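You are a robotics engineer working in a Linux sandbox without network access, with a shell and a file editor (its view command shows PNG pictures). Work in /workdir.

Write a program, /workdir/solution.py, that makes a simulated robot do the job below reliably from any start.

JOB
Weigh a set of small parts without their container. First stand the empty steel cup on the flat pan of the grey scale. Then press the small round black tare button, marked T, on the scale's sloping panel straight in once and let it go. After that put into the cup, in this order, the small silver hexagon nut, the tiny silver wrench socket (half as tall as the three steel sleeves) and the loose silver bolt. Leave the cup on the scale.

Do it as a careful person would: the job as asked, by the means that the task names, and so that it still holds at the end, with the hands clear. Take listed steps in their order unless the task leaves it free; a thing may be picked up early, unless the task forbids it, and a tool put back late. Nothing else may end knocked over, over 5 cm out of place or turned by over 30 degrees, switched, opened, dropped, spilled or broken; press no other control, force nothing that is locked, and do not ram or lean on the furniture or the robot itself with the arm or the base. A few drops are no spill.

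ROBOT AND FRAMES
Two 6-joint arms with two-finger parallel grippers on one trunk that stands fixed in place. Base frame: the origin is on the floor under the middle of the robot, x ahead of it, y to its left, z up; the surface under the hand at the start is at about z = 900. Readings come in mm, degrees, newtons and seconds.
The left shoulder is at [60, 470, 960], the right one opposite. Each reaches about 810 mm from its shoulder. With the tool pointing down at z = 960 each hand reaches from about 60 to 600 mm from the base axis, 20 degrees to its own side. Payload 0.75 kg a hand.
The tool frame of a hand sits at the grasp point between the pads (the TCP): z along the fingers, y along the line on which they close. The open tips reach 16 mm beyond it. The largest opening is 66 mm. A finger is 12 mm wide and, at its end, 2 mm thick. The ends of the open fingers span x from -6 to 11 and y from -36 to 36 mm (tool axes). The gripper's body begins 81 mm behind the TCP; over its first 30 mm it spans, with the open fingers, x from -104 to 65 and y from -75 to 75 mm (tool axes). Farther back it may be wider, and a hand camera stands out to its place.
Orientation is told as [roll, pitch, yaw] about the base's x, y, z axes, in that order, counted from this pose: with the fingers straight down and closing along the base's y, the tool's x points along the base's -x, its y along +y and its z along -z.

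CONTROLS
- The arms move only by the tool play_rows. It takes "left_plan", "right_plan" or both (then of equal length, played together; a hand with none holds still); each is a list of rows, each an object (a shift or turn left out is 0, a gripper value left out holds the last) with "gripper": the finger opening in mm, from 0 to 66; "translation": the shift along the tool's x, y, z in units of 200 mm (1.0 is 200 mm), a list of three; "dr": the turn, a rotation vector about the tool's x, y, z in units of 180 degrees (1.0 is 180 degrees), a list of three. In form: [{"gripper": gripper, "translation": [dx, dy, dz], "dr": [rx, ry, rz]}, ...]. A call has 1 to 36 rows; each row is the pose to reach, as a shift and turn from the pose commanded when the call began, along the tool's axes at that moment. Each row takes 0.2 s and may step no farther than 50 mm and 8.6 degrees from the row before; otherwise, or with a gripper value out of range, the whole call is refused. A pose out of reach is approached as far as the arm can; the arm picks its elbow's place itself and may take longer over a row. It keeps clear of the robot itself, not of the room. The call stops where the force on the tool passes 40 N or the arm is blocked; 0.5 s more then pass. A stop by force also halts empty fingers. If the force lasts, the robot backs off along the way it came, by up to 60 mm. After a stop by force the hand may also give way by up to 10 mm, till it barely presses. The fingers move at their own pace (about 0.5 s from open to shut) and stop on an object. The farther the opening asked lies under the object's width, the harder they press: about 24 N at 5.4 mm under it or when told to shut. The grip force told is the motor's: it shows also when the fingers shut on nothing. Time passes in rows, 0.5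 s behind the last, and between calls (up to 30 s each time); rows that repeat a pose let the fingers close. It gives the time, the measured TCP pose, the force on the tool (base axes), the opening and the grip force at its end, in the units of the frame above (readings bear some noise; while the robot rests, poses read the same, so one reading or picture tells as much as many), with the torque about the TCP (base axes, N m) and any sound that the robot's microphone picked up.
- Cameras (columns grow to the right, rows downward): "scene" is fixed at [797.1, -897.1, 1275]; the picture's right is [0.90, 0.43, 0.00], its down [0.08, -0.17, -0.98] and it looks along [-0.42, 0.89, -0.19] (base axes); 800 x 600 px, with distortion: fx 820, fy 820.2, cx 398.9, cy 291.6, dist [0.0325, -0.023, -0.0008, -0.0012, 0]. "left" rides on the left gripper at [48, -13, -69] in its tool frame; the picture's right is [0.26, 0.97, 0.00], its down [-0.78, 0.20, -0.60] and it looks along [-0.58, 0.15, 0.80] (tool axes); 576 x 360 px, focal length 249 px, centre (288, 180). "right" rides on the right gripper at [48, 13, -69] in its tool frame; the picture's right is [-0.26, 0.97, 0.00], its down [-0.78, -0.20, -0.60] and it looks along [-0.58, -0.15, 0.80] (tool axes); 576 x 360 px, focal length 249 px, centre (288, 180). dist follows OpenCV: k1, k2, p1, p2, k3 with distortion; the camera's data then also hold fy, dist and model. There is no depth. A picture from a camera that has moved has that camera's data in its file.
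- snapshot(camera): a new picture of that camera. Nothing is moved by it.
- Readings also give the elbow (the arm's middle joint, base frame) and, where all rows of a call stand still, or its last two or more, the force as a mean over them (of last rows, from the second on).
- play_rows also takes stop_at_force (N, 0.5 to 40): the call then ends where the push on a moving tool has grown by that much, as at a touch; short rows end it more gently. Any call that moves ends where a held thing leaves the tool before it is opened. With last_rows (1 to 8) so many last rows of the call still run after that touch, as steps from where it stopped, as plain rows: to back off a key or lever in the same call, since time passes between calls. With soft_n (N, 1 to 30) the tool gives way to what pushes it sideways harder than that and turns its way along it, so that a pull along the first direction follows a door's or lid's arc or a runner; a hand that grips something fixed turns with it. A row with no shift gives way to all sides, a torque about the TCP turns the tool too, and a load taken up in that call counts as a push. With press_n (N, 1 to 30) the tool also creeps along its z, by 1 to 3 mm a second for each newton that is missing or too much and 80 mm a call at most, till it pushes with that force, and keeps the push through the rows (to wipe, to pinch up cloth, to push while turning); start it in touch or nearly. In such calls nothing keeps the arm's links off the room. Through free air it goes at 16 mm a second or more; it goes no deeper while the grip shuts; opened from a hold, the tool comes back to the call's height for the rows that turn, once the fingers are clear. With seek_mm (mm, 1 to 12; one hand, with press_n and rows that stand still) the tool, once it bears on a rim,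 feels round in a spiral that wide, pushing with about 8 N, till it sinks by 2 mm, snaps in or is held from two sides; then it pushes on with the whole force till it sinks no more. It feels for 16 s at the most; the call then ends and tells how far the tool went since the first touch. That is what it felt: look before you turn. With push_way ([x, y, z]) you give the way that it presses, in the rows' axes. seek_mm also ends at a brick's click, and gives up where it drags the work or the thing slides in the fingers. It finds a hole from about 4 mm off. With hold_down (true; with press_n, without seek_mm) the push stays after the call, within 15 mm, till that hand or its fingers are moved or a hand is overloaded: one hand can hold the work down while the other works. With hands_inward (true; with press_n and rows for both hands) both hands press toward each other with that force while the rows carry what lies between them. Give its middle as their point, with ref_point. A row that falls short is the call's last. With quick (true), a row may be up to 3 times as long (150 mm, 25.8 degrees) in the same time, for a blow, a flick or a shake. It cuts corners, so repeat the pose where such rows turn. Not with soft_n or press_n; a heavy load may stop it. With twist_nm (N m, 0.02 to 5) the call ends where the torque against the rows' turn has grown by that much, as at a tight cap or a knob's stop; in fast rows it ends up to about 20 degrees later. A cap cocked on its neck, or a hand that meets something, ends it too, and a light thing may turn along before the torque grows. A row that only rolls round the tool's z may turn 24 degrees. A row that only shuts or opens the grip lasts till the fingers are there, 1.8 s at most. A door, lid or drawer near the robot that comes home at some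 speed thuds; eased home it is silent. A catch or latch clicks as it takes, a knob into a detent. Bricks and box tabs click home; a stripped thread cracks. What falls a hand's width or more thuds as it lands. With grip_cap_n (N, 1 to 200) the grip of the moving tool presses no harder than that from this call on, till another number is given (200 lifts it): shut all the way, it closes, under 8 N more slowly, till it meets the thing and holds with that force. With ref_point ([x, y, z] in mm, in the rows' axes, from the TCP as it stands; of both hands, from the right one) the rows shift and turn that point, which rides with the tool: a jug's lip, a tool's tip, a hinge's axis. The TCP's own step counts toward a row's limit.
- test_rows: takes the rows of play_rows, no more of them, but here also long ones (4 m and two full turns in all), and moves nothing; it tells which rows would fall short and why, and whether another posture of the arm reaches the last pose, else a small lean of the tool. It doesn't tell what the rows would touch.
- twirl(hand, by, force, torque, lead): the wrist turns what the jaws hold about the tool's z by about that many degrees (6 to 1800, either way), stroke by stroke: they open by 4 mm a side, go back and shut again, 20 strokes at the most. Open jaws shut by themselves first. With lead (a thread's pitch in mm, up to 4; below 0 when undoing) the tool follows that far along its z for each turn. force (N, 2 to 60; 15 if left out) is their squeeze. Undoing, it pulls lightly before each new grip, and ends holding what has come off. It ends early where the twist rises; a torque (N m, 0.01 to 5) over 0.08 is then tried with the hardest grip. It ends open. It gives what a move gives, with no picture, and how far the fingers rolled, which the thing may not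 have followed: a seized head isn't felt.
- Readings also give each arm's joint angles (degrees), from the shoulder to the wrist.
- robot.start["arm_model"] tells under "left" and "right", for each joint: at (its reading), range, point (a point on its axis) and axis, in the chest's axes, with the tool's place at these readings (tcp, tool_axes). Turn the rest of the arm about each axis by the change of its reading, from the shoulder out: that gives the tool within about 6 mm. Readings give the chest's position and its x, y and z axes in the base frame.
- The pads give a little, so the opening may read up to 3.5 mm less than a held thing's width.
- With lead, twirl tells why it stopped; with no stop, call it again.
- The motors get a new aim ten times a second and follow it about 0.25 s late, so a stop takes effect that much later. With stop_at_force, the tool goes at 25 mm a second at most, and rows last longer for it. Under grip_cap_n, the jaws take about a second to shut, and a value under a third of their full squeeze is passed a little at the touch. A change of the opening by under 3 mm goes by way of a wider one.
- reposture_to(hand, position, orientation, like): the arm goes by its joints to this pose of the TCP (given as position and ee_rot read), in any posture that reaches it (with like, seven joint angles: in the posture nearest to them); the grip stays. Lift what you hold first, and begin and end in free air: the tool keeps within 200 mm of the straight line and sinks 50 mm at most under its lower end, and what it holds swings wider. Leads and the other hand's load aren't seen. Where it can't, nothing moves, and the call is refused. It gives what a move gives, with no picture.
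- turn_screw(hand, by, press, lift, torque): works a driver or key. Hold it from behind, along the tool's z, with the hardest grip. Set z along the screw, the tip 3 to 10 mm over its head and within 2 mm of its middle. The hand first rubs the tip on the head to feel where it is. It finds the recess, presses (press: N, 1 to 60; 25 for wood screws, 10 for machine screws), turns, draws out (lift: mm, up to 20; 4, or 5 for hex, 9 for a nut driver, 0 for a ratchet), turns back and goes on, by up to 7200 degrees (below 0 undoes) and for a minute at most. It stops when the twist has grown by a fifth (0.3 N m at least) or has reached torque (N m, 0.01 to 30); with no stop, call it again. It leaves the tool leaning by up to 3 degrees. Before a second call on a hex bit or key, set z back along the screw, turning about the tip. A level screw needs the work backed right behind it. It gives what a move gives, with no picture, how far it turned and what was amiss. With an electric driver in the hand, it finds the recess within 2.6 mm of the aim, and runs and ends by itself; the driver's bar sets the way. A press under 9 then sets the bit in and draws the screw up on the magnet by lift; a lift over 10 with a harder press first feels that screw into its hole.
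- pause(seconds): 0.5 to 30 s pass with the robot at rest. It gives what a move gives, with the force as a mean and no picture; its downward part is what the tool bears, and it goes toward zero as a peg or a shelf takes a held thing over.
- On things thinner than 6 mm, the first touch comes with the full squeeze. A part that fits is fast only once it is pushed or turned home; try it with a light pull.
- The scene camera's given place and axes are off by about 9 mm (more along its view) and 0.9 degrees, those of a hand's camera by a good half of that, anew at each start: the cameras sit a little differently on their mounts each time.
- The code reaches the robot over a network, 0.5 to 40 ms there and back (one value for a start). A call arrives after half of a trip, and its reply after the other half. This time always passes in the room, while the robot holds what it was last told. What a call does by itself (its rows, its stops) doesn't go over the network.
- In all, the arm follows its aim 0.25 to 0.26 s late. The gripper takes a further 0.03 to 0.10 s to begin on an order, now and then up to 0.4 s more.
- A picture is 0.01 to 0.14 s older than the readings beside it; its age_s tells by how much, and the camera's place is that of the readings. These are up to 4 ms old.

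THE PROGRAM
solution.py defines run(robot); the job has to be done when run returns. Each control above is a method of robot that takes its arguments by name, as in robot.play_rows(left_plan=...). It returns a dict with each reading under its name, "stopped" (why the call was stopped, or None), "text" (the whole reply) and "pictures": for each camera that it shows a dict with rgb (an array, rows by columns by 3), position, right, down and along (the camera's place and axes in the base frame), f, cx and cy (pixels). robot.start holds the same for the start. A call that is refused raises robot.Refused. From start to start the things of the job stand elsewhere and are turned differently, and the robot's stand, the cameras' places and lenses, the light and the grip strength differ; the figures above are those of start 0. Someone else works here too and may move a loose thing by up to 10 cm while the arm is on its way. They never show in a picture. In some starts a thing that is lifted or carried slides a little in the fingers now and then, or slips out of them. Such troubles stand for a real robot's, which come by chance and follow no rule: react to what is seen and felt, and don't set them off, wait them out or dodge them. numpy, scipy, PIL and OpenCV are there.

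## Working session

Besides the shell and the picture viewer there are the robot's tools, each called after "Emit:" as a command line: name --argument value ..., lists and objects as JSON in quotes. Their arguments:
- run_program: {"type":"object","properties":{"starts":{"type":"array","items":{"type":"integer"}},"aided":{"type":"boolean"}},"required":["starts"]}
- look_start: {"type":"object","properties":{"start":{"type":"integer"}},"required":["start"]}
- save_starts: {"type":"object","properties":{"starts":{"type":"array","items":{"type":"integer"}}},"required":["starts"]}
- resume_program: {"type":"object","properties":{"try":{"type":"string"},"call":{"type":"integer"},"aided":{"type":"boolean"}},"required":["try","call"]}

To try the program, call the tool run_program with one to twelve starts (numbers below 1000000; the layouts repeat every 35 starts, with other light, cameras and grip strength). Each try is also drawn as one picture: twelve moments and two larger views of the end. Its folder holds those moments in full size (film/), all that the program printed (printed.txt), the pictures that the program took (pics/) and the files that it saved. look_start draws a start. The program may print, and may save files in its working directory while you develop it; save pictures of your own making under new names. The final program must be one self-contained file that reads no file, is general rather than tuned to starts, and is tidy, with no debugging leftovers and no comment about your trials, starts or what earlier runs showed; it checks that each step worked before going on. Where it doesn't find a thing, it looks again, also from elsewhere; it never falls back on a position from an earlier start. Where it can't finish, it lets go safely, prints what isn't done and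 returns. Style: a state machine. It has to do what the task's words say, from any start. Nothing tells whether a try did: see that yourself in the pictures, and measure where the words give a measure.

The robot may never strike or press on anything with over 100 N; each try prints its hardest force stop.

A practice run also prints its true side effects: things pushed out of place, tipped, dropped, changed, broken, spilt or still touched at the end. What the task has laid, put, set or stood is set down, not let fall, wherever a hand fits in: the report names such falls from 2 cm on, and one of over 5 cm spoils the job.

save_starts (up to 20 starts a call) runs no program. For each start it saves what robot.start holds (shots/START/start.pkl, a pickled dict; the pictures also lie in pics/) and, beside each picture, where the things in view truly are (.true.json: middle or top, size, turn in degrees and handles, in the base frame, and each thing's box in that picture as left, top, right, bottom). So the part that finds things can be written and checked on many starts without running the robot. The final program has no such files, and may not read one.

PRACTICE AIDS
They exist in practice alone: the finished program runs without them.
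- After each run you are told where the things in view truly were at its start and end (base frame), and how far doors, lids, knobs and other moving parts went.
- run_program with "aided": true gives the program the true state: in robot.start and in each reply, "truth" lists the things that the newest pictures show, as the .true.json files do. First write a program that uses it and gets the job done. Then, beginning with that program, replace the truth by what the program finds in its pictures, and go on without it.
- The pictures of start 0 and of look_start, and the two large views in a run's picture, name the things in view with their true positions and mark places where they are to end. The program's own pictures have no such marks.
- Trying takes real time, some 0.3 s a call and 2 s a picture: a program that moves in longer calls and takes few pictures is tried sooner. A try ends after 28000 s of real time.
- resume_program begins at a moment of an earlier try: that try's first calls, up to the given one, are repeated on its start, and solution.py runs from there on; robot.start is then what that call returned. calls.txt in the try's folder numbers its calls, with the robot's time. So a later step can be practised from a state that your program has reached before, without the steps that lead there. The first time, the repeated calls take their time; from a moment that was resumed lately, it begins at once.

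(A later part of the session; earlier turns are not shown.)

```bash
cd /workdir && cat build.sh && cat src/a_head.py src/b_kin.py src/d_arm.py
```

```text
#!/bin/bash
cd /workdir
cat src/*.py | grep -v '# DEV$' > k.py
if [ "$1" = final ]; then cp k.py solution.py; else cat src/*.py dev/hooks.py $1 > solution.py; fi
python3 -m py_compile solution.py && wc -l k.py
"""Weigh a nut, a socket and a bolt in a steel cup that is first tared on the scale."""

from collections import namedtuple
from enum import Enum, auto

import cv2
import numpy as np
from scipy.optimize import least_squares
from scipy.spatial.transform import Rotation


# --------------------------------------------------------------------------
# Geometry and the arm's kinematics (mm, degrees).
# --------------------------------------------------------------------------

UPPER_ARM, FOREARM, HAND = 305.9, 300.0, 199.7
WRIST_REACH = 585.0
UP = np.array([0.0, 0, 1])
FLANGE = np.array([[0.0, 0, 1], [0, 1, 0], [-1, 0, 0]])
FINGERS_DOWN = np.diag([-1.0, 1, -1])


def turn(axis, degrees):
    """Rotation matrices about the x, y or z axis (0, 1, 2)."""
    angle = np.radians(degrees)
    i, j = (axis + 1) % 3, (axis + 2) % 3
    matrix = np.zeros(np.shape(angle) + (3, 3))
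    matrix[..., axis, axis] = 1
    matrix[..., i, i] = matrix[..., j, j] = np.cos(angle)
    matrix[..., j, i] = np.sin(angle)
    matrix[..., i, j] = -np.sin(angle)
    return matrix


def transposed(matrices):
    return np.swapaxes(matrices, -1, -2)


def length(vectors):
    return np.linalg.norm(vectors, axis=-1)


def unit(vectors):
    return vectors / length(vectors)[..., None]


def grid(*values):
    """All combinations of the values, one a row."""
    return np.stack(np.meshgrid(*values, indexing="ij"), -1).reshape(-1, len(values)).astype(float)


def wrap(degrees, period=360.0):
    return (degrees + period / 2) % period - period / 2


def bearing(vectors):
    return np.degrees(np.arctan2(vectors[..., 1], vectors[..., 0]))


def forward(joints, shoulder):
    """Places and axes of the tool for sets of six joint angles."""
    waist, lift, bend, roll, pitch, twist = np.moveaxis(joints, -1, 0)
    upper = turn(2, waist) @ turn(1, lift)
    fore = upper @ turn(1, bend)
    hand = fore @ turn(0, roll) @ turn(1, pitch) @ turn(0, twist)
    return shoulder + (UPPER_ARM * upper + FOREARM * fore + HAND * hand)[..., 0], hand @ FLANGE


def inverse(place, axes, shoulder):
    """Joint angles, elbow up, for places and axes of the tool."""
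    wrist = place - HAND * axes[..., 2] - shoulder
    span = length(wrist)
    bend = np.arccos(np.clip((span**2 - UPPER_ARM**2 - FOREARM**2) / (2 * UPPER_ARM * FOREARM), -1, 1))
    rise = np.arcsin(wrist[..., 2] / span) + np.arctan2(FOREARM * np.sin(bend), UPPER_ARM + FOREARM * np.cos(bend))
    fore = turn(2, bearing(wrist)) @ turn(1, np.degrees(bend - rise))
    rest = transposed(fore) @ axes @ FLANGE.T
    return np.degrees(np.stack([
        np.radians(bearing(wrist)), -rise, bend,
        np.arctan2(rest[..., 1, 0], -rest[..., 2, 0]),
        np.arccos(np.clip(rest[..., 0, 0], -1, 1)),
        np.arctan2(rest[..., 0, 1], rest[..., 0, 2])], -1))


# --------------------------------------------------------------------------
# Moving. A pose is [x, y, z, lean, sway, twist]: where the TCP truly is, how
# the fingers lean away from the shoulder and to the left, and their turn.
# --------------------------------------------------------------------------

OPEN = 66.0
STICKING = np.array([0.1, 0.25, 0.45, 0.2, 0.22, 0.12])  # degrees by which friction holds each joint back
STICKING_PER_MM = np.array([0, 0.0018, 0, 0, 0, 0])  # and how that grows with the reach
SAG = 0.03  # mm that the tool sinks for each mm of reach
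TRIM_GAIN = np.array([0.65, 0.65, 0.65, 0.3, 0.3, 0.3])


class Setback(Exception):
    """A step did not work."""


class Arm:
    """One arm, with what is learnt about its joints' zero offsets and its camera's mount."""

    def __init__(self, robot, side):
        self.robot, self.side = robot, side
        start = robot.start
        self.shoulder = np.add(start["chest position"], start["arm_model"][side]["point"][1])
        self.offsets = np.zeros(6)
        self.read(start)
        self.start_afresh()
        hand = np.sign(self.shoulder[1])
        self.told_mount = np.array([47.8, -12.7 * hand, -69.85]), turn(2, 90 - 14.85 * hand) @ turn(0, -36.64)
        self.mount = fit_mount(start["pictures"][side], self.told_mount, OPEN)

    def read(self, reply):
        roll, pitch, yaw = reply[self.side + "_ee_rot"]
        axes = turn(2, yaw) @ turn(1, pitch) @ turn(0, roll) @ FINGERS_DOWN
        self.joints = inverse(np.array(reply[self.side + "_position"]), axes, self.shoulder)
        self.gap = reply[self.side + "_finger_gap"]
        self.heard = str(reply.get("heard"))
        self.reply = reply  # DEV

    def start_afresh(self):
        """Take the measured joints for the goal, the trimmed course to it, and the motors' aim."""
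        self.wanted = self.course = self.aim = self.joints
        self.slack, self.trim = np.zeros((2, 6))

    def outward(self, places):
        return bearing(places[..., :2] - self.shoulder[:2])

    def axes(self, poses):
        lean, sway, twist = np.moveaxis(poses[..., 3:], -1, 0)
        return turn(2, self.outward(poses)) @ turn(1, -lean) @ turn(0, sway) @ turn(2, twist) @ FINGERS_DOWN

    def pose_of(self, places, axes):
        turns = Rotation.from_matrix(turn(2, -self.outward(places)) @ axes @ FINGERS_DOWN)
        return np.concatenate([places, turns.as_euler("YXZ", degrees=True) * [-1, 1, 1]], axis=-1)

    def joints_for(self, poses):
        return inverse(poses[..., :3], self.axes(poses), self.shoulder) - self.offsets

    @property
    def pose(self):
        return self.pose_of(*forward(self.joints + self.offsets, self.shoulder))

    @property
    def goal(self):
        return self.pose_of(*forward(self.wanted + self.offsets, self.shoulder))

    def backed(self, poses, distance, rise=0.0):
        """The poses drawn back along the fingers, and raised."""
        axes = self.axes(poses)
        return self.pose_of(poses[..., :3] - distance * axes[..., 2] + [0, 0, rise], axes)

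    def overreach(self, poses):
        """The level shift by which each pose lies beyond the arm's reach."""
        wrist = poses[..., :3] - HAND * self.axes(poses)[..., 2] - self.shoulder
        excess = length(wrist[..., :2]) - np.sqrt(WRIST_REACH**2 - wrist[..., 2]**2)
        return np.maximum(excess, 0)[..., None] * unit(wrist[..., :2])

    def drawn_in(self, poses):
        return np.concatenate([poses[..., :2] - self.overreach(poses), poses[..., 2:]], axis=-1)

    def reaches(self, poses):
        """Whether the poses are in reach, with the wrist away from its limits and from being straight."""
        turns = np.c_[self.joints_for(poses)[:, 3:] - [0, 70, 0], poses[:, 5]]
        return (length(self.overreach(poses)) == 0) & (np.abs(turns) < [70, 50, 168, 168]).all(axis=1)

    def path(self, stations, pace):
        """Poses along straight lines from the last goal through the stations."""
        poses, last = [], self.goal
        for station in stations:
            change = station - last
            swing = abs(wrap(self.outward(station) - self.outward(last)) + change[5]) + length(change[3:5])
            count = int(np.ceil(max(length(change[:3]) / pace, swing / 6.0, 1)))
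            poses += list(np.linspace(last, station, count + 1)[1:])
            last = station
        return self.drawn_in(np.array(poses))

    def play(self, aims):
        origin, frame = forward(self.aim, self.shoulder)
        rows = [{"translation": ((place - origin) @ frame / 200).tolist(),
                 "dr": (Rotation.from_matrix(frame.T @ axes).as_rotvec() / np.pi).tolist()}
                for place, axes in zip(*forward(np.array(aims), self.shoulder))]
        reply = self.robot.play_rows(**{self.side + "_plan": rows})
        self.read(reply)
        self.aim = aims[-1]
        trace_call(self, reply)  # DEV
        if reply["stopped"]:
            self.start_afresh()
            raise Setback(reply["stopped"])

    def move(self, *stations, pace=25.0):
        """Go through the stations, aiming past the joints' friction and the arm's sag."""
        poses, aims = self.path(stations, pace), []
        for pose in poses:
            reach = length(pose[:2] - self.shoulder[:2])
            course = self.joints_for(pose + self.trim + [0, 0, SAG * (reach - 270), 0, 0, 0])
            slack = np.clip(self.slack + (course - self.course) / 0.08, -1, 1)
            lead = slack * (STICKING + STICKING_PER_MM * reach)
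            if np.abs(slack - self.slack) @ STICKING > 0.3:
                aims.append(self.course + lead)
            aims.append(course + lead)
            self.course, self.slack = course, slack
        aims.append(aims[-1])
        for first in range(0, len(aims), 36):
            self.play(aims[first:first + 36])
        self.wanted = self.joints_for(poses[-1])
        trace_move(self, poses, self.reply)  # DEV

    def travel(self, pose, height):
        """Go up to a height that clears everything, across, and down to the pose."""
        here, there = self.goal, pose.copy()
        here[2], there[2] = max(here[2], height), max(there[2], height)
        self.move(self.drawn_in(here), self.drawn_in(there), pose)

    def correct(self):
        self.trim = self.trim + np.clip(self.goal - self.pose, -6, 6) * TRIM_GAIN

    def close_in(self, *stations):
        """Stop at each station, in free air, and trim the aim by what the tool has missed it."""
        for station in stations:
            self.move(station, pace=8)
            self.correct()

    def arrive(self, pose):
        """Creep to the pose, and once more if the tool stays off it. Gives how far it ends above it."""
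        self.move(pose, pace=4)
        if length(self.pose[:3] - pose[:3]) > 4:
            self.correct()
            self.move(pose)
        return self.pose[2] - pose[2]

    def grip(self, gap):
        reply = self.robot.play_rows(**{self.side + "_plan": [{"gripper": float(min(gap, OPEN))}]})
        self.read(reply)
        trace_call(self, reply)  # DEV
        trace("grip", gap, "->", self.gap, self.reply[self.side + "_finger_force"], "err", self.pose - self.goal)  # DEV
        if reply["stopped"]:
            self.start_afresh()


class Look:
    """A picture from an arm's camera, with the joint readings at which it was taken."""

    def __init__(self, arm):
        reply = arm.robot.snapshot(camera=arm.side)
        self.arm, self.picture = arm, reply["pictures"][arm.side]
        axes = np.transpose([self.picture[name] for name in ("right", "down", "along")]) @ arm.told_mount[1].T
        self.joints = inverse(self.picture["position"] - axes @ arm.told_mount[0], axes, arm.shoulder)
        self.free = free_pixels(self.picture, arm.mount, arm.gap)
        trace_look(self, reply)  # DEV

    def view(self):
        """The picture as seen from where the camera is now known to have been."""
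        place, axes = forward(self.joints + self.arm.offsets, self.arm.shoulder)
        return View(self.picture, place + axes @ self.arm.mount[0], axes @ self.arm.mount[1], self.free)
```

```bash
cd /workdir && cat src/c_vision.py
```

```text
# --------------------------------------------------------------------------
# Seeing. Things are found by laying their outlines over a picture's edges.
# A spot is [x, y, z, yaw] of a thing's mark.
# --------------------------------------------------------------------------

EDGE, DARK_LEFT, QUIET = range(3)
FAINT_EDGE = 0.015
PANEL_SLOPE = 30.7


def strokes(corners, count, kind=EDGE, wall=0.0):
    """Samples along a path: any edge, one that is darker on its left, or none. A wall may fall from it."""
    corners = np.asarray(corners, float)
    steps = np.diff(corners, axis=0)
    points = corners[:-1, None] + steps[:, None] * ((np.arange(count) + 0.5) / count)[:, None]
    ways = np.repeat(unit(steps), count, axis=0)
    return np.c_[points.reshape(-1, 3), ways, np.tile([kind, wall], (len(ways), 1))]


def polygon(radius, corners, z=0.0):
    angles = np.linspace(0, 2 * np.pi, corners + 1)
    return np.c_[radius * np.cos(angles), radius * np.sin(angles), np.full(corners + 1, z)]


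def ring(radius, count, kind=EDGE):
    return strokes(polygon(radius, count), 1, kind)


def arch(x, radius, count):
    """The upper half of a circle round the x axis."""
    return strokes(polygon(radius, 2 * count, x)[:count + 1, [2, 0, 1]], 1)


def flanks(back, front, radius, count, kind=EDGE):
    """Both sides of a rod along the x axis, with the ground on their left."""
    return np.r_[strokes([[back, radius, 0], [front, radius, 0]], count, kind),
                 strokes([[front, -radius, 0], [back, -radius, 0]], count, kind)]


class Shape:
    """The outline of a thing round its mark, which lies `height` over what it rests on.

    The mark is the middle of its top or rim, or of a lying part's axis. A lying thing's axis runs along x.
    It is sought at each of `yaws` in steps of `stride` mm, and fitted to edges blurred by `blur` mm.
    """

    def __init__(self, name, outline, height, yaws=(0,), blur=0.5, stride=1.2, lying=False, slope=0.0):
        outline = np.vstack(outline)
        self.points, self.ways, self.kinds, self.walls = outline[:, :3], outline[:, 3:6], outline[:, 6], outline[:, 7]
        self.name, self.height, self.yaws, self.blur, self.stride, self.lying = name, height, yaws, blur, stride, lying
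        self.tilt = turn(1, -slope)
        self.radius = length(self.points[self.kinds != QUIET]).max()

    def axes(self, yaw):
        """The thing's own axes; z runs through it, towards its top, mouth or head."""
        return turn(2, yaw) @ self.tilt @ turn(1, 90 * self.lying)

    def placed(self, spots, eye):
        """Points and directions of the outline at each spot; what lies is rolled to face the eye."""
        axes = turn(2, spots[:, 3]) @ self.tilt
        sight = np.einsum("nij,ni->nj", axes, eye - spots[:, :3])
        points = self.points
        if self.walls.any():
            points = points - ((sight @ np.cross(self.ways, UP).T > 0) * self.walls)[..., None] * UP
        if self.lying:
            axes = axes @ turn(0, np.degrees(np.arctan2(-sight[:, 1], sight[:, 2])))
        return spots[:, None, :3] + points @ transposed(axes), self.ways @ transposed(axes)


LETTER_T = [[5, 4, 0], [5, -4, 0], [3, -4, 0], [3, -1.1, 0], [-4.2, -1.1, 0],
            [-4.2, 1.1, 0], [3, 1.1, 0], [3, 4, 0], [5, 4, 0]]
NUT_PROFILE = [(-9.6, -8.5), (-4.8, 0), (4.8, 0), (9.6, -8.5)]

BUTTON = Shape("button", [strokes(polygon(8.45, 24), 1, DARK_LEFT, wall=3.5), strokes(LETTER_T, 2, DARK_LEFT),
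                          strokes(polygon(14, 12, -3.5), 1, QUIET)], 66.0, range(-40, 41, 20), slope=PANEL_SLOPE)
SLEEVE = Shape("sleeve", [ring(17, 24), ring(10.5, 18), ring(13.7, 12, QUIET)], 55.0, stride=2.0)
CUP = Shape("cup", [ring(35.35, 36), ring(33.4, 36), ring(41, 18, QUIET)], 50.0, stride=2.2)
NUT = Shape("nut", [ring(4.1, 16, DARK_LEFT), strokes(polygon(9.6, 6, -0.7), 4), ring(6.5, 12, QUIET)],
            8.0, (0, 20, 40))
SOCKET = Shape("socket", [ring(8.9, 24), strokes(polygon(7.2, 6), 3), ring(3.6, 12, QUIET)],
               28.0, (0, 20, 40), blur=0.4, stride=1.0)
BOLT = Shape("bolt", [flanks(-26, 18, 3.4, 8, DARK_LEFT),
                      strokes([[-28.6, -2.6, 4], [-28.6, 2.6, 4]], 4, DARK_LEFT),
                      strokes([[28.7, 5, 8], [28.7, -5, 8]], 4, DARK_LEFT),
                      *[strokes([[22.2, 4 * side, 8], [22.2, 8 * side, 6]], 2) for side in (-1, 1)],
                      flanks(-44, -35, 3.4, 2, QUIET), flanks(38, 47, 3.4, 2, QUIET)],
             8.5, range(0, 180, 10), blur=1.2, stride=3.0, lying=True)
BOLT_IN_GLARE = Shape("bolt", [flanks(18, -26, 4.8, 8, DARK_LEFT), flanks(22.5, 28.5, 9, 2),
                               strokes([[-29, 3, 3], [-29, -3, 3]], 3), strokes([[28.7, -6, 6], [28.7, 6, 6]], 4),
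                               *[strokes([[22.2, 5.5 * side, 3], [22.2, 8.5 * side, 3]], 2) for side in (-1, 1)],
                               flanks(-44, -35, 4.8, 2, QUIET), flanks(38, 47, 4.8, 2, QUIET)],
                      8.5, range(0, 180, 10), blur=0.6, stride=3.0, lying=True)
TIPPED_CUP = Shape("cup", [arch(0, 35.35, 20), arch(-49.5, 28.5, 14),
                           *[strokes([[-5, 34 * side, 0], [-47, 28.8 * side, 0]], 10) for side in (-1, 1)],
                           flanks(-75, -62, 27, 3, QUIET), flanks(14, 27, 37, 3, QUIET)],
                   35.0, range(0, 360, 6), blur=0.9, stride=3.5, lying=True, slope=7.5)
TIPPED_SOCKET = Shape("socket", [flanks(-13, 13, 8.7, 7), arch(-14, 8.7, 8), arch(14, 8.7, 8),
                                 flanks(-30, -22, 8.7, 2, QUIET), flanks(22, 30, 8.7, 2, QUIET)],
                      8.9, range(0, 180, 12), blur=0.7, stride=2.0, lying=True)
TIPPED_NUT = Shape("nut", [*[strokes([[x, 3.9 * side, z] for x, z in NUT_PROFILE], 3) for side in (-1, 1)],
                           *[strokes([[x, -3.5, z], [x, 3.5, z]], 3) for x, z in NUT_PROFILE],
                           strokes(polygon(21, 12, -8.5), 1, QUIET)], 17.0, range(0, 180, 12))

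UPRIGHT = {shape.name: shape for shape in (BUTTON, CUP, NUT, SOCKET, BOLT)}
TIPPED = {shape.name: shape for shape in (TIPPED_CUP, TIPPED_NUT, TIPPED_SOCKET)}


def sample(image, pixels):
    """Values of an image at pixels [..., count, 2]."""
    flat = pixels.reshape(-1, pixels.shape[-2], 2).astype(np.float32)
    return cv2.remap(image, flat, None, cv2.INTER_LINEAR).reshape(pixels.shape[:-1] + image.shape[2:])


def climb(merit, start, steps, rounds=14):
    """Pattern search for the top of merit(rows); `steps` holds one first step a row."""
    pattern = grid(*[[0, -1, 1]] * len(steps)) @ steps
    best = np.array(start, float)
    for _ in range(rounds):
        choice = np.argmax(merit(best + pattern))
        best = best + pattern[choice]
        pattern = pattern * (0.9 if choice else 0.5)
    return best


class View:
    """A picture with its camera's place, and with the pixels that the fingers leave free."""

    def __init__(self, picture, eye, axes, free=None):
        self.rgb, self.eye, self.axes = picture["rgb"], eye, axes
        self.focal, self.centre = picture["f"], np.array([picture["cx"], picture["cy"]]) - 0.5
        grey = self.rgb.mean(axis=2).astype(np.float32)
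        self.free = np.ones_like(grey) if free is None else free
        self.grey = np.log(grey + 0.5 * np.median(grey[self.free > 0]) + 1)
        self.cache = {}

    def project(self, points):
        local = (points - self.eye) @ self.axes
        return local[..., :2] / np.maximum(local[..., 2:], 1.0) * self.focal + self.centre

    def on_level(self, pixels, z):
        rays = np.c_[(pixels - self.centre) / self.focal, np.ones(len(pixels))] @ self.axes.T
        return self.eye + rays * ((z - self.eye[2]) / np.minimum(rays[:, 2:], -1e-3))

    def pixels_per_mm(self, point):
        return self.focal / max((point - self.eye) @ self.axes[:, 2], 40.0)

    def colourful(self):
        """Where the picture is far from the grey of steel and bench."""
        tint = np.diff(np.log(cv2.blur(self.rgb, (7, 7)) + 20.0), axis=2)
        return length(tint - np.median(tint[self.free > 0], axis=0)) > 0.45

    def shows_plain(self, points):
        """Whether the picture shows each point, and nothing there but an even grey."""
        plain = cv2.dilate(length(self.gradient(1.0)[..., :2]), np.ones((7, 7))) < 2.3 * FAINT_EDGE
        plain &= (self.free > 0) & ~self.colourful()
        rows, columns = np.clip(self.project(points)[:, ::-1], 0, np.subtract(plain.shape, 1)).astype(int).T
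        return plain[rows, columns] & (unit(self.eye - points)[:, 2] > 0.55)

    def gradient(self, blur):
        blur = round(max(blur, 0.6), 1)
        if blur not in self.cache:
            down, right = np.gradient(cv2.GaussianBlur(self.grey, (0, 0), blur))
            self.cache[blur] = np.dstack([right * self.free, down * self.free, self.free])
        return self.cache[blur]

    def edges(self, points, ways, kinds, blur):
        """The picture's slope across and along each sample of an outline, and whether it shows."""
        pixels = self.project(points)
        way = self.project(points + 0.1 * ways) - pixels
        way /= np.hypot(way[..., :1], way[..., 1:]) + 1e-9
        right, down, shown = np.moveaxis(sample(self.gradient(blur), pixels), -1, 0)
        across = down * way[..., 0] - right * way[..., 1]
        return np.where(kinds == DARK_LEFT, across, np.abs(across)), right * way[..., 0] + down * way[..., 1], shown

    def match(self, shape, spots, blur):
        """How well (up to 1) the picture's edges follow the outline at each spot."""
        across, along, shown = self.edges(*shape.placed(spots, self.eye), shape.kinds, blur)
        drawn = shape.kinds != QUIET
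        unrest = across[:, ~drawn].sum(axis=1) / np.maximum(shown[:, ~drawn].sum(axis=1), 1)
        floor = FAINT_EDGE**2 + unrest[:, None]**2
        agreement = (across * np.abs(across) - along**2) / (across**2 + along**2 + floor)
        return agreement[:, drawn].mean(axis=1) / np.maximum(shown[:, drawn].mean(axis=1), 0.65 if shape is CUP else 1)

    def refine(self, shape, spot):
        """The best spot near the given one, and its match."""
        scale = self.pixels_per_mm(spot[:3])
        blur, step = shape.blur * scale, max(0.45 * shape.stride, 0.8 / scale)
        steps = np.array([[step, 0, 0, 0], [0, step, 0, 0], [0, 0, 0, np.degrees(step / shape.radius)]])

        def strength(spots):
            across, along, _ = self.edges(*shape.placed(spots, self.eye), shape.kinds, blur)
            return np.sqrt(np.maximum(across - 0.5 * np.abs(along), 0) + FAINT_EDGE) @ (shape.kinds != QUIET)

        best = climb(strength, spot, steps if len(shape.yaws) > 1 else steps[:2])
        return best, self.match(shape, best[None], blur)[0]

    def search(self, shape, z, wanted, count=3):
        """The best [(spot, match)] with the mark at height z, among the places that are wanted."""
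        height, width = self.grey.shape
        stride = max(1.2, shape.stride * self.focal / max(1.15 * (self.eye[2] - z), 80.0))
        pixels = grid(np.arange(0, width, stride), np.arange(0, height, stride))
        places = self.on_level(pixels, z)
        sight = unit(self.eye - places)
        cells = tuple(pixels.astype(int).T[::-1])
        keep = wanted(places) & (sight @ shape.tilt[:, 2] > 0.55) & (sight[:, 2] > 0.3) & ~self.colourful()[cells]
        if not keep.any():
            return []
        scale = self.pixels_per_mm(np.median(places[keep], axis=0))
        blur = 0.5 * shape.stride * scale
        if shape is not CUP:
            slope = length(self.gradient(blur)[..., :2])
            busy = cv2.GaussianBlur(np.float32(slope > FAINT_EDGE), (0, 0), 7 * scale) * self.free
            keep &= busy[cells] > 0.25
        places = places[keep]
        if not len(places):
            return []
        matches = np.array([
            np.concatenate([self.match(shape, np.c_[batch, np.full(len(batch), yaw)], blur)
                            for batch in np.array_split(places, len(places) // 400 + 1)])
            for yaw in shape.yaws])
        best, found = matches.max(axis=0), []
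        while len(found) < count and best.max() > 0.15:
            index = best.argmax()
            yaw = shape.yaws[matches[:, index].argmax()]
            fits = [self.refine(shape, np.r_[places[index], yaw + half]) for half in (0, 180)[:1 + (shape is BOLT)]]
            found.append(max(fits, key=lambda fit: fit[1]))
            best[length(places - places[index]) < 5] = 0
        return sorted(found, key=lambda fit: -fit[1])


def finger_edges(gap, side, back):
    """Points, `back` mm from a finger's end, on its four long edges: front inner and outer, then the rear ones."""
    back = np.asarray(back, float)
    return np.array([np.c_[x, side * (gap / 2 + y), 14.5 - back]
                     for x in (7.85 + 0.203 * back, -1.8 - 0.368 * back)
                     for y in (0.101 * back, 2.43 + 0.426 * np.minimum(back, 60))])


def knuckle(gap, side):
    """Corners of the bulge at a finger's root, on the camera's side."""
    return np.array([[x, side * (gap / 2 + y), z] for y in (5, 29)
                     for x, z in ((19, -38), (34, -57), (37, -63), (36, -69), (0, -71))], float)


def free_pixels(picture, mount, gap):
    """1 where the camera sees past the fingers, else 0."""
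    view = View(picture, *mount)
    hidden = np.zeros(view.grey.shape, np.uint8)
    for side in (-1, 1):
        for solid in (finger_edges(gap, side, [0, 85]).reshape(-1, 3), knuckle(gap, side)):
            cv2.fillConvexPoly(hidden, cv2.convexHull(view.project(solid).astype(np.int32)), 1)
    hidden[[0, -1]] = hidden[:, [0, -1]] = 1
    return np.float32(1 - cv2.dilate(hidden, np.ones((7, 7), np.uint8)))


def fit_mount(picture, mount, gap):
    """The camera's true place and axes on the hand, from where its picture shows the open fingers."""
    lines = []
    for side in (-1, 1):
        edges = finger_edges(gap, side, [0, 2, 34, 55])
        lines += [strokes(edges[1, [1, 2]], 14), strokes(edges[2, [1, 3]], 14), strokes(edges[[0, 2], 0], 8)[1:-1]]
    points, ways = np.hsplit(np.vstack(lines)[:, :6], 2)
    view = View(picture, *mount)
    shifts = grid(range(-12, 13), range(-12, 13), np.arange(-21, 22, 1.5)) @ mount[1].T
    strength = np.sqrt(view.edges(points - shifts[:, None], ways, EDGE, 2.0)[0]).mean(axis=1)
    change = np.r_[shifts[strength.argmax()], 0, 0, 0]
    view.grey, view.cache = np.exp(view.grey), {}

    def remount(change):
        view.eye = mount[0] + change[:3]
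        view.axes = Rotation.from_rotvec(change[3:], degrees=True).as_matrix() @ mount[1]
        return view.project(points)

    for span in (6, 4, 3, 2):
        pixels = remount(change)
        normals = unit(view.project(points + 0.1 * ways) - pixels)[:, ::-1] * [1, -1]
        offsets = np.arange(-span, span + 0.01, 0.1)
        slopes = sample(view.gradient(0.8), pixels[:, None] + offsets[:, None] * normals[:, None])[..., :2]
        slopes = np.abs(np.einsum("nki,ni->nk", slopes, normals))
        peaks = np.maximum(slopes - 0.7 * slopes.max(axis=1, keepdims=True), 0) + 1e-9
        seen = pixels + (peaks @ offsets / peaks.sum(axis=1))[:, None] * normals
        change = least_squares(lambda c: np.r_[((remount(c) - seen) * normals).sum(axis=1), c[:3] / 13, c[3:] / 1.2],
                               change, loss="soft_l1", f_scale=0.4).x
    remount(change)
    return view.eye, view.axes
```

```bash
cd /workdir && cat src/e_world.py src/f_plan.py
```

```text
# --------------------------------------------------------------------------
# What is where. Each sighting also helps to calibrate the arm that made it.
# --------------------------------------------------------------------------

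BENCH_Z, PAN_Z = 900.0, 1005.0

# Rectangles (middle, half size) of the scale, counted from its button: x to its back, y to its left.
SCALE_BODY = np.array([[126.0, 60], [164, 160]])
SCALE_PAN = np.array([[166.0, 60], [112, 158]])
SCALE_COLUMN = np.array([[305.0, 60], [25, 110]])
BENCH_EDGE_X, DISPLAY_X, DISPLAY_Z = -96.0, 294.0, 1282.0
SAME_TEXT = 0.97
CHART = np.arange(-800.0, 800, 2)  # the cells of the bench's chart, along x and y

FAINT_MATCH, WEAK_MATCH, FAIR_MATCH = 0.22, 0.4, 0.55
LIKELY, SURE = 0.15, 0.3  # evidence, summed over looks from what their matches have above a weak one
USUAL_OFFSETS = np.array([1.0, 0.6, 0.6, 2.5, 2.5, 2.5])

Fit = namedtuple("Fit", "shape look spot match")
Sighting = namedtuple("Sighting", "mark arm joints ray")


def outside(points, rectangle):
    """How far each point lies outside a rectangle."""
    return (np.abs(points[..., :2] - rectangle[0]) - rectangle[1]).max(axis=-1)


class Mark:
    """A thing, for as long as it rests at one spot."""

    def __init__(self, shape, spot):
        self.shape, self.spot = shape, np.array(spot, float)
        self.level = self.spot[2] - shape.height
        self.trusted = False  # it was missed in one look, but others showed it still in its place

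    def clearance(self, points):
        local = (points - self.spot[:3]) @ turn(2, self.spot[3])
        if self.shape is BOLT:
            beside = outside(local, [[0, 0], [BOLT.radius, 9]])
        else:
            beside = length(local[..., :2]) - self.shape.radius
        return np.maximum(beside, points[..., 2] - self.level - max(self.shape.height, 18))


def candidates(view, shape, level, wanted):
    """[(spot, match)], best first, for a thing on that level. The pan may glare."""
    outlines = (BOLT, BOLT_IN_GLARE) if shape is BOLT and level == PAN_Z else (shape,)
    found = [fit for outline in outlines for fit in view.search(outline, level + shape.height, wanted)]
    return sorted(found, key=lambda fit: -fit[1])


def grouped(fits, spread=6.0):
    """[(evidence, fits)], best first, for the places at which fits from different looks agree."""
    fits, groups = sorted(fits, key=lambda fit: fit.match), []
    while fits:
        near = [fit.shape is fits[-1].shape and length(fit.spot[:3] - fits[-1].spot[:3]) < spread for fit in fits]
        best = {fit.look: fit for fit, close in zip(fits, near) if close}
        group = sorted(best.values(), key=lambda fit: -fit.match)
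        groups.append((length([fit.match - WEAK_MATCH for fit in group]), group))
        fits = [fit for fit, close in zip(fits, near) if not close]
    return sorted(groups, key=lambda group: -group[0])


class World:
    def __init__(self, arms):
        self.arms, self.survey, self.sightings = arms, [], []
        self.marks, self.last_seen, self.sleeves = {}, {}, []
        self.misses = []  # marks at which the fingers have failed
        self.scale = self.clutter = None

    def in_scale(self, points):
        return (points - self.scale[:3]) @ turn(2, self.scale[3])

    def from_scale(self, x, y, z):
        return np.r_[(self.scale[:3] + turn(2, self.scale[3]) @ [x, y, 0])[:2], z]

    def scale_clearance(self, points):
        local = self.in_scale(points)
        over = np.maximum(local @ BUTTON.tilt[:, 2], points[..., 2] - PAN_Z)
        return np.minimum(np.maximum(outside(local, SCALE_BODY), over), outside(local, SCALE_COLUMN))

    def spacing(self, points, but):
        """How far each point is from the scale and from all things but the one named."""
        others = self.sleeves + [mark for name, mark in self.marks.items() if name not in (but, "button")]
        return np.min([self.scale_clearance(points)] + [mark.clearance(points) for mark in others], axis=0)

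    def clearance(self, points, but):
        return np.minimum(self.spacing(points, but), points[..., 2] - BENCH_Z)

    def may_rest(self, places, level, eye):
        """Whether a thing on that level could be at each place and be seen there."""
        if self.scale is None:
            return places[:, 0] > 200
        local = self.in_scale(places)
        if level == PAN_Z:
            return outside(local, SCALE_PAN) < -6
        sight = places + (eye - places) * (PAN_Z - 5 - places[:, 2:]) / (eye[2] - places[:, 2:])
        return (local[:, 0] > BENCH_EDGE_X - 20) & (outside(local, SCALE_BODY) > 0) & (self.scale_clearance(sight) > 0)

    def cluttered(self, points):
        cells = np.searchsorted(CHART[:-1], points)
        return (self.clutter[cells[..., 0], cells[..., 1]] > 0) & (points[..., 2] < BENCH_Z + 40)

    def fits(self, shape, looks, level=BENCH_Z, wanted=lambda places: True):
        """Where each look may show the shape on that level."""
        fits = []
        for look in looks:
            view = look.view()
            found = candidates(view, shape, level, lambda at: self.may_rest(at, level, view.eye) & wanted(at))
            fits += [Fit(shape, look, spot, match) for spot, match in found if match > WEAK_MATCH]
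        return fits

    def strays(self, name, look, level, around, radius):
        """Fits for a lost thing near a place. Its tipped outline is a faint sign, and counts on bare ground only."""
        def near(places):
            return (length(places[:, :2] - around) < radius) & (self.spacing(places, name) > 1)

        fits = self.fits(UPRIGHT[name], [look], level, near)
        if name in TIPPED:
            fits += self.fits(TIPPED[name], [look], level, lambda places: near(places) & ~self.cluttered(places))
        return [fit for fit in fits
                if sum(mark.shape is fit.shape and mark.clearance(fit.spot[:3]) < 1 for mark in self.misses) < 3]

    def identify(self, fits, needed=LIKELY, spread=6.0):
        """Mark the thing where its fits agree best, if that gives the evidence needed."""
        groups = grouped(fits, spread)
        trace_groups(groups)  # DEV
        if not groups or groups[0][0] < needed:
            return False
        best = groups[0][1]
        self.marks[best[0].shape.name] = mark = Mark(best[0].shape, best[0].spot)
        for fit in best:
            if fit.match > FAIR_MATCH:
                self.note(mark, fit.look, fit.spot)
        return True

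    def track(self, name, look, radius):
        """Whether a marked thing shows within a radius of its mark. A fair match also corrects the mark."""
        mark = self.marks[name]
        found = candidates(look.view(), mark.shape, mark.level, lambda places: length(places - mark.spot[:3]) < radius)
        trace_fit(mark, look, found)  # DEV
        if not found or found[0][1] < FAIR_MATCH:
            return any(match > FAINT_MATCH and length(spot[:2] - mark.spot[:2]) < 3 for spot, match in found)
        spot = found[0][0]
        if length(spot[:2] - mark.spot[:2]) > 5:
            self.marks[name] = mark = Mark(mark.shape, spot)
        mark.spot[3] = spot[3]
        self.note(mark, look, spot)
        self.adjust()
        return True

    def lose(self, name, place=None):
        """The thing's place is no longer known; it is to be sought round its mark or the given place."""
        mark = self.marks.pop(name)
        self.last_seen[name] = (mark.spot if place is None else place)[:2]

    def nudge(self, name):
        """The thing may have been touched, so that its next sightings need not agree with the earlier ones."""
        self.marks[name] = Mark(self.marks[name].shape, self.marks[name].spot)

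    def cup_stands_on_pan(self):
        cup = self.marks["cup"]
        return cup.shape is CUP and cup.level == PAN_Z and outside(self.in_scale(cup.spot[:3]), SCALE_PAN) < -35

    def note(self, mark, look, spot):
        place, axes = forward(look.joints + look.arm.offsets, look.arm.shoulder)
        ray = unit((spot[:3] - place) @ axes - look.arm.mount[0])
        self.sightings.append(Sighting(mark, look.arm, look.joints, ray))

    def adjust(self):
        """Solve for the joint offsets and the marks' places that best explain all sightings."""
        marks = list(dict.fromkeys(seen.mark for seen in self.sightings))
        if not marks:
            return
        which, arm, joints, rays, shoulders, eyes, doubt = map(np.array, zip(*[
            (marks.index(seen.mark), self.arms.index(seen.arm), seen.joints, seen.ray, seen.arm.shoulder,
             seen.arm.mount[0], 3.0 if seen.mark.shape.lying else 1.0) for seen in self.sightings]))
        spots = np.array([mark.spot for mark in marks])

        def misses(values):
            offsets, places = values[:12].reshape(2, 6), np.c_[values[12:].reshape(-1, 2), spots[:, 2]]
            place, axes = forward(joints + offsets[arm], shoulders)
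            sight = np.einsum("nij,ni->nj", axes, places[which] - place) - eyes
            miss = (unit(sight) - rays) / (doubt * (0.3 / length(sight) + 0.002))[:, None]
            self._miss = length(miss)  # DEV
            softened = miss / (1 + length(miss)[:, None]**2 / 2)**0.3
            return np.r_[softened.ravel(), (offsets / USUAL_OFFSETS).ravel()]

        values = least_squares(misses, np.r_[self.arms[0].offsets, self.arms[1].offsets, spots[:, :2].ravel()]).x
        self.arms[0].offsets, self.arms[1].offsets = values[:6], values[6:12]
        for mark, place in zip(marks, values[12:].reshape(-1, 2)):
            mark.spot[:2] = place
        trace("adjust", values[:6], values[6:12], "n", len(which), "miss", np.percentile(self._miss, [50, 90, 100]), self._miss[-1:])  # DEV

    def place_scale(self, looks):
        """Turn the scale about its button till the pan's edges fit the looks."""
        button = self.marks["button"].spot
        corners = np.c_[SCALE_PAN[0] + SCALE_PAN[1] * [[1, 1], [-1, 1], [-1, -1], [1, -1]], [PAN_Z - 3 - button[2]] * 4]
        pan = Shape("pan", [strokes(corners, 30)], PAN_Z - BENCH_Z)
        spots = button + grid([0], [0], [0], np.arange(-15, 15, 0.25))
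        self.scale = spots[np.argmax(sum(np.maximum(look.view().match(pan, spots, 1.5), 0) for look in looks))]
        trace("scale", self.scale, button)  # DEV

    def chart_clutter(self):
        """Chart where the bench is not bare, leaving out the marked things."""
        cells = grid(CHART, CHART, [BENCH_Z + 4])
        bare = np.any([look.view().shows_plain(cells) for look in self.survey]
                      + [mark.clearance(cells) < 15 for mark in self.marks.values()], axis=0)
        chart = cv2.morphologyEx(np.uint8(~bare).reshape(len(CHART), -1), cv2.MORPH_OPEN, np.ones((2, 2)))
        self.clutter = cv2.morphologyEx(chart, cv2.MORPH_CLOSE, np.ones((17, 17)))

    def map_out(self, looks):
        """Calibrate the arms on the plainest things, then mark the scale and all else that the looks show."""
        self.survey, self.sightings = self.survey + looks, []
        for shape in (CUP, NUT, SOCKET, BUTTON):
            self.identify(self.fits(shape, self.survey), SURE, spread=60.0)
        self.adjust()
        self.marks, self.sightings = {}, []
        if not self.identify(self.fits(BUTTON, self.survey)):
            raise Setback("the scale's button is not to be seen")
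        self.place_scale(self.survey)
        for shape in (CUP, NUT, SOCKET, BOLT):
            self.identify(self.fits(shape, self.survey))
        groups = grouped(self.fits(SLEEVE, self.survey))
        trace_groups(groups)  # DEV
        self.sleeves = [Mark(SLEEVE, fits[0].spot) for evidence, fits in groups if evidence > LIKELY]
        self.adjust()
        self.chart_clutter()

    def display(self, look):
        """The glowing text of the scale's display, seen straight on at 2 pixels a mm."""
        across, up = np.meshgrid(np.arange(55, -55, -0.5), np.arange(22, -22, -0.5))
        middle = self.from_scale(DISPLAY_X, SCALE_COLUMN[0, 1], DISPLAY_Z)
        points = middle + across[..., None] * turn(2, self.scale[3])[:, 1] + up[..., None] * UP
        green = sample(look.picture["rgb"], look.view().project(points))[..., 1].astype(np.float32)
        glow = np.maximum(green - 0.4 * green.max(), 0)
        trace_display(look, glow)  # DEV
        if not 0.02 < np.mean(glow > 0) < 0.45:
            raise Setback("the scale's display cannot be read")
        return cv2.GaussianBlur(glow, (0, 0), 1.5)


def likeness(text, other, margin=12):
    """How well (up to 1) two pictures of the display agree."""
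    trace("same_text", float(cv2.matchTemplate(text, other[margin:-margin, margin:-margin], cv2.TM_CCOEFF_NORMED).max()) * 100)  # DEV
    return cv2.matchTemplate(text, other[margin:-margin, margin:-margin], cv2.TM_CCOEFF_NORMED).max()


# --------------------------------------------------------------------------
# Planning: the hand's poses for taking, carrying and letting go.
# --------------------------------------------------------------------------

FINGERTIP = np.array([3.0, 0, 16])  # midway between the fingers' ends, in the tool's frame
FAR_LOOK, NEAR_LOOK = 80.0, 36.0
CUP_MOUTH, CUP_PINCH, CUP_FLARE, CUP_FLOOR = 33.0, 32.6, 7.5, 4.0

# width: of the thing where it is pinched. opening: of the fingers as they come.
# pinch: how far that place lies from the mark along the thing's axis. depth: how far the fingertips pass it.
# step: between the ways to pinch it, round its axis. release: height of the pinch over the cup's floor when let go.
# rings: its bulk, as (distance from the mark along the axis, radius).
Grip = namedtuple("Grip", "width opening pinch depth step release rings")
CUP_GRIP = Grip(4.0, 28.0, -12.0, 11.0, 15, None, [(0, 35.4), (-50, 28.5)])
GRIPS = {CUP: CUP_GRIP, TIPPED_CUP: CUP_GRIP,
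         NUT: Grip(17.0, 36.0, -4.0, 5.0, 60, 18.0, [(0, 9.8), (-8, 9.8)]),
         TIPPED_NUT: Grip(8.0, 30.0, -8.5, 6.0, 180, 19.0, [(0, 6), (-8.5, 10), (-17, 6)]),
         SOCKET: Grip(18.0, 38.0, -12.0, 5.0, 15, 26.0, [(0, 9), (-28, 9)]),
         TIPPED_SOCKET: Grip(18.0, 38.0, 0.0, 7.0, 7.5, 24.0, [(14, 9), (-14, 9)]),
         BOLT: Grip(10.0, 28.0, 3.0, 8.0, 7.5, 29.0, [(-29, 5), (22, 9.8), (29, 9.8)])}
BOLT_RAKE = 28.0  # a bolt held this aslant goes into the cup end first

Plan = namedtuple("Plan", "cost arm pose")
NO_PLAN = Plan(np.inf, None, None)


class Load:
    """A held thing: its mark and its axes in the tool's frame."""

    def __init__(self, mark, arm):
        pose = arm.pose
        self.name, self.grip = mark.shape.name, GRIPS[mark.shape]
        self.axes = arm.axes(pose).T @ mark.shape.axes(mark.spot[3])
        self.mark = (mark.spot[:3] - pose[:3]) @ arm.axes(pose)
        if self.name != "cup":
            self.mark[1] -= self.pinch[1]
        trace("load", self.pinch, self.axes[:, 2])  # DEV

    @property
    def pinch(self):
        return self.mark + self.grip.pinch * self.axes[:, 2]

    @property
    def points(self):
        return self.mark + np.vstack([polygon(radius, 10, z) for z, radius in self.grip.rings]) @ self.axes.T


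def hand_points(gap):
    """Points on the fingers, and on the rail, the cameras and the wrist, in the tool's frame."""
    fingers = np.vstack([finger_edges(gap, side, [-1, 12, 25, 40, 60]).reshape(-1, 3) for side in (-1, 1)])
    body = np.vstack([knuckle(gap, -1), knuckle(gap, 1), grid([-30, 30], [-75, -40, 0, 40, 75], [-81]),
                      grid([40, 70], [-27, 0, 27], [-62]), grid([70], [-27, 27], [-95]),
                      grid([-104, -70], [-21, 21], [-96]), grid([-125], [-21, 21], [-125]),
                      polygon(40, 6, -150), polygon(40, 6, -215)])
    return fingers, body


def carried(points, poses, axes):
    """Points of the tool's frame, in the base frame at each pose."""
    return poses[..., None, :3] + points @ transposed(axes)


def crowding(world, arm, poses, gap, mark):
    """A cost for how near the hand comes to anything but the marked thing and the level that it rests on."""
    fingers, body = (carried(points, poses, arm.axes(poses)) for points in hand_points(gap))
    fingers[..., 2] = np.maximum(fingers[..., 2], mark.level + 12)
    fingers, body = (world.clearance(points, mark.shape.name).min(axis=1) for points in (fingers, body))
    return 0.6 * np.maximum(12 - np.minimum(fingers, body - 6), 0)**2


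def cheapest(world, arm, poses, costs, mark):
    """The plan for the pose that costs least, counting its lean and the room on the way to it."""
    usable = arm.reaches(poses) & arm.reaches(arm.backed(poses, NEAR_LOOK))
    if not usable.any():
        return NO_PLAN
    poses, opening = poses[usable], GRIPS[mark.shape].opening
    tips = carried(FINGERTIP + grid([0], [-opening / 2, opening / 2], [0]), poses, arm.axes(poses))
    costs = costs[usable] + length(poses[:, 3:5])**2 / 50 + 20 * world.cluttered(tips).sum(axis=1)
    for back, gap in ((0, opening), (NEAR_LOOK, opening), (FAR_LOOK, OPEN)):
        costs = costs + crowding(world, arm, arm.drawn_in(arm.backed(poses, back)), gap, mark)
    return Plan(costs.min(), arm, poses[costs.argmin()])


def plan_grasp(world, arm, mark, habit=None):
    """The best way for this arm to pinch the thing; one like the pose `habit` is favoured."""
    grip, own, is_cup = GRIPS[mark.shape], mark.shape.axes(mark.spot[3]), mark.shape.name == "cup"
    slants = (-CUP_FLARE, CUP_FLARE) if is_cup else (-7, 0, 7) if grip.step >= 60 else (0,)
    pitches = range(-54, 55, 3) if is_cup else range(-144, 145, 3)
    around, slant, pitch = grid(np.arange(0, 360, grip.step), slants, pitches).T
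    axes = own @ turn(2, around) @ turn(0, slant) @ turn(1, pitch) @ FINGERS_DOWN
    places = mark.spot[:3] + grip.pinch * own[:, 2] - axes @ (FINGERTIP - grip.depth * UP)
    if is_cup:
        places -= CUP_PINCH * np.sign(slant)[:, None] * (own @ turn(2, around))[..., 1]
    tips = carried(FINGERTIP + grid([-5, 5], [-grip.width / 2 - 2, grip.width / 2 + 2], [0]), places, axes)
    places[:, 2] += np.maximum(mark.level - 1 - tips[..., 2].min(axis=1), 0)

    unevenness = np.abs(axes[:, 2, 1])
    steepness = (axes @ unit(arm.mount[0] - NEAR_LOOK * UP))[:, 2]
    costs = 40 * unevenness + 100 * np.maximum(0.75 - steepness, 0)
    if mark.shape is BOLT:
        rake = np.abs(pitch) - 90
        costs += 1.3 * np.maximum(BOLT_RAKE - np.abs(rake), 0) + 4 * (rake > 0)
    sound = (axes[:, 2, 2] < -0.57) & (unevenness < 0.3) & (steepness > 0.55)
    if not sound.any():
        return NO_PLAN
    poses, costs = arm.pose_of(places[sound], axes[sound]), costs[sound]
    if habit is not None:
        costs += np.minimum(0.3 * length(poses[:, 3:] - habit[3:]), 10)
    return cheapest(world, arm, poses, costs, mark)


def plan_setting(world, arm, load, spots, costs):
    """The best way to set the load down upright at one of the spots."""
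    shape = UPRIGHT[load.name]
    axes = shape.axes(spots[:, 3]) @ load.axes.T
    poses = arm.pose_of(spots[:, :3] - axes @ load.mark, axes)
    return cheapest(world, arm, poses, costs + 0.1 * length(poses[:, 3:] - arm.goal[3:]), Mark(shape, spots[0]))


def plan_carry(world, arm, load, stations):
    """Poses through the stations, no higher than the hand and its load need to pass over everything."""
    poses = arm.path(stations, 12.0)
    points = np.vstack([*hand_points(arm.gap), load.points])
    for _ in range(40):
        bulk = carried(points, poses, arm.axes(poses))
        low = (world.clearance(bulk, load.name) < 16) | (bulk[..., 2] < BENCH_Z + 32)
        poses[low.any(axis=1), 2] += 5
        poses = arm.drawn_in(poses)
    rows = np.arange(len(poses))
    poses[:, 2] = (poses[:, 2] - 20 * np.maximum(np.abs(rows[:, None] - rows) - 1, 0)).max(axis=1)
    return [arm.backed(arm.goal, 0, max(poses[0, 2] - arm.goal[2], 0)), *poses, stations[-1]]


def plan_release(world, arm, load):
    """The pose low in the cup that leaves the most room round the fingers and the part.

    The socket goes to the cup's far side, and the bolt crosswise before it.
    """
    cup, grip = world.marks["cup"], load.grip
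    away = unit(cup.spot[:2] - arm.shoulder[:2])
    poses = grid(*cup.spot[:2, None], [cup.level + CUP_FLOOR + grip.release],
                 range(-10, 41, 5), range(-20, 21, 10), range(-160, 161, 20))
    poses[:, :3] -= arm.axes(poses) @ load.pinch
    poses = poses[arm.reaches(poses) & arm.reaches(poses + np.r_[10 * away, 60, 0, 0, 0])]
    if not len(poses):
        raise Setback("the cup is out of reach")
    poses = (poses[:, None] + grid(range(-8, 15, 2), range(-8, 9, 2), *[[0]] * 4)).reshape(-1, 6)
    axes = arm.axes(poses)
    fingers = np.vstack([finger_edges(grip.width + 5, side, range(0, 51, 5))[1::2].reshape(-1, 3) for side in (-1, 1)])
    fingers, part = (carried(points, poses, axes) - cup.spot[:3] for points in (fingers, load.points))

    def from_wall(points):
        return CUP_MOUTH + np.tan(np.radians(CUP_FLARE)) * np.minimum(points[..., 2], 0) - length(points[..., :2])

    room = np.minimum(np.maximum(from_wall(fingers), fingers[..., 2]).min(axis=1), from_wall(part).min(axis=1))
    costs = 0.02 * length(poses[:, 3:5]) + 0.002 * np.abs(poses[:, 5] - arm.goal[5]) - np.minimum(room, 5)
    if load.name == "socket":
        costs -= 0.25 * part.mean(axis=1)[:, :2] @ away
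    if load.name == "bolt":
        costs += 5 * np.maximum(np.abs(unit((axes @ load.axes[:, 2])[:, :2]) @ away), 0.5)
    trace("release", poses[costs.argmin()], "room", room[costs.argmin()], "part", part[costs.argmin()].mean(axis=0), (axes[costs.argmin()] @ load.axes)[:, 2])  # DEV
    return poses[costs.argmin()]
```

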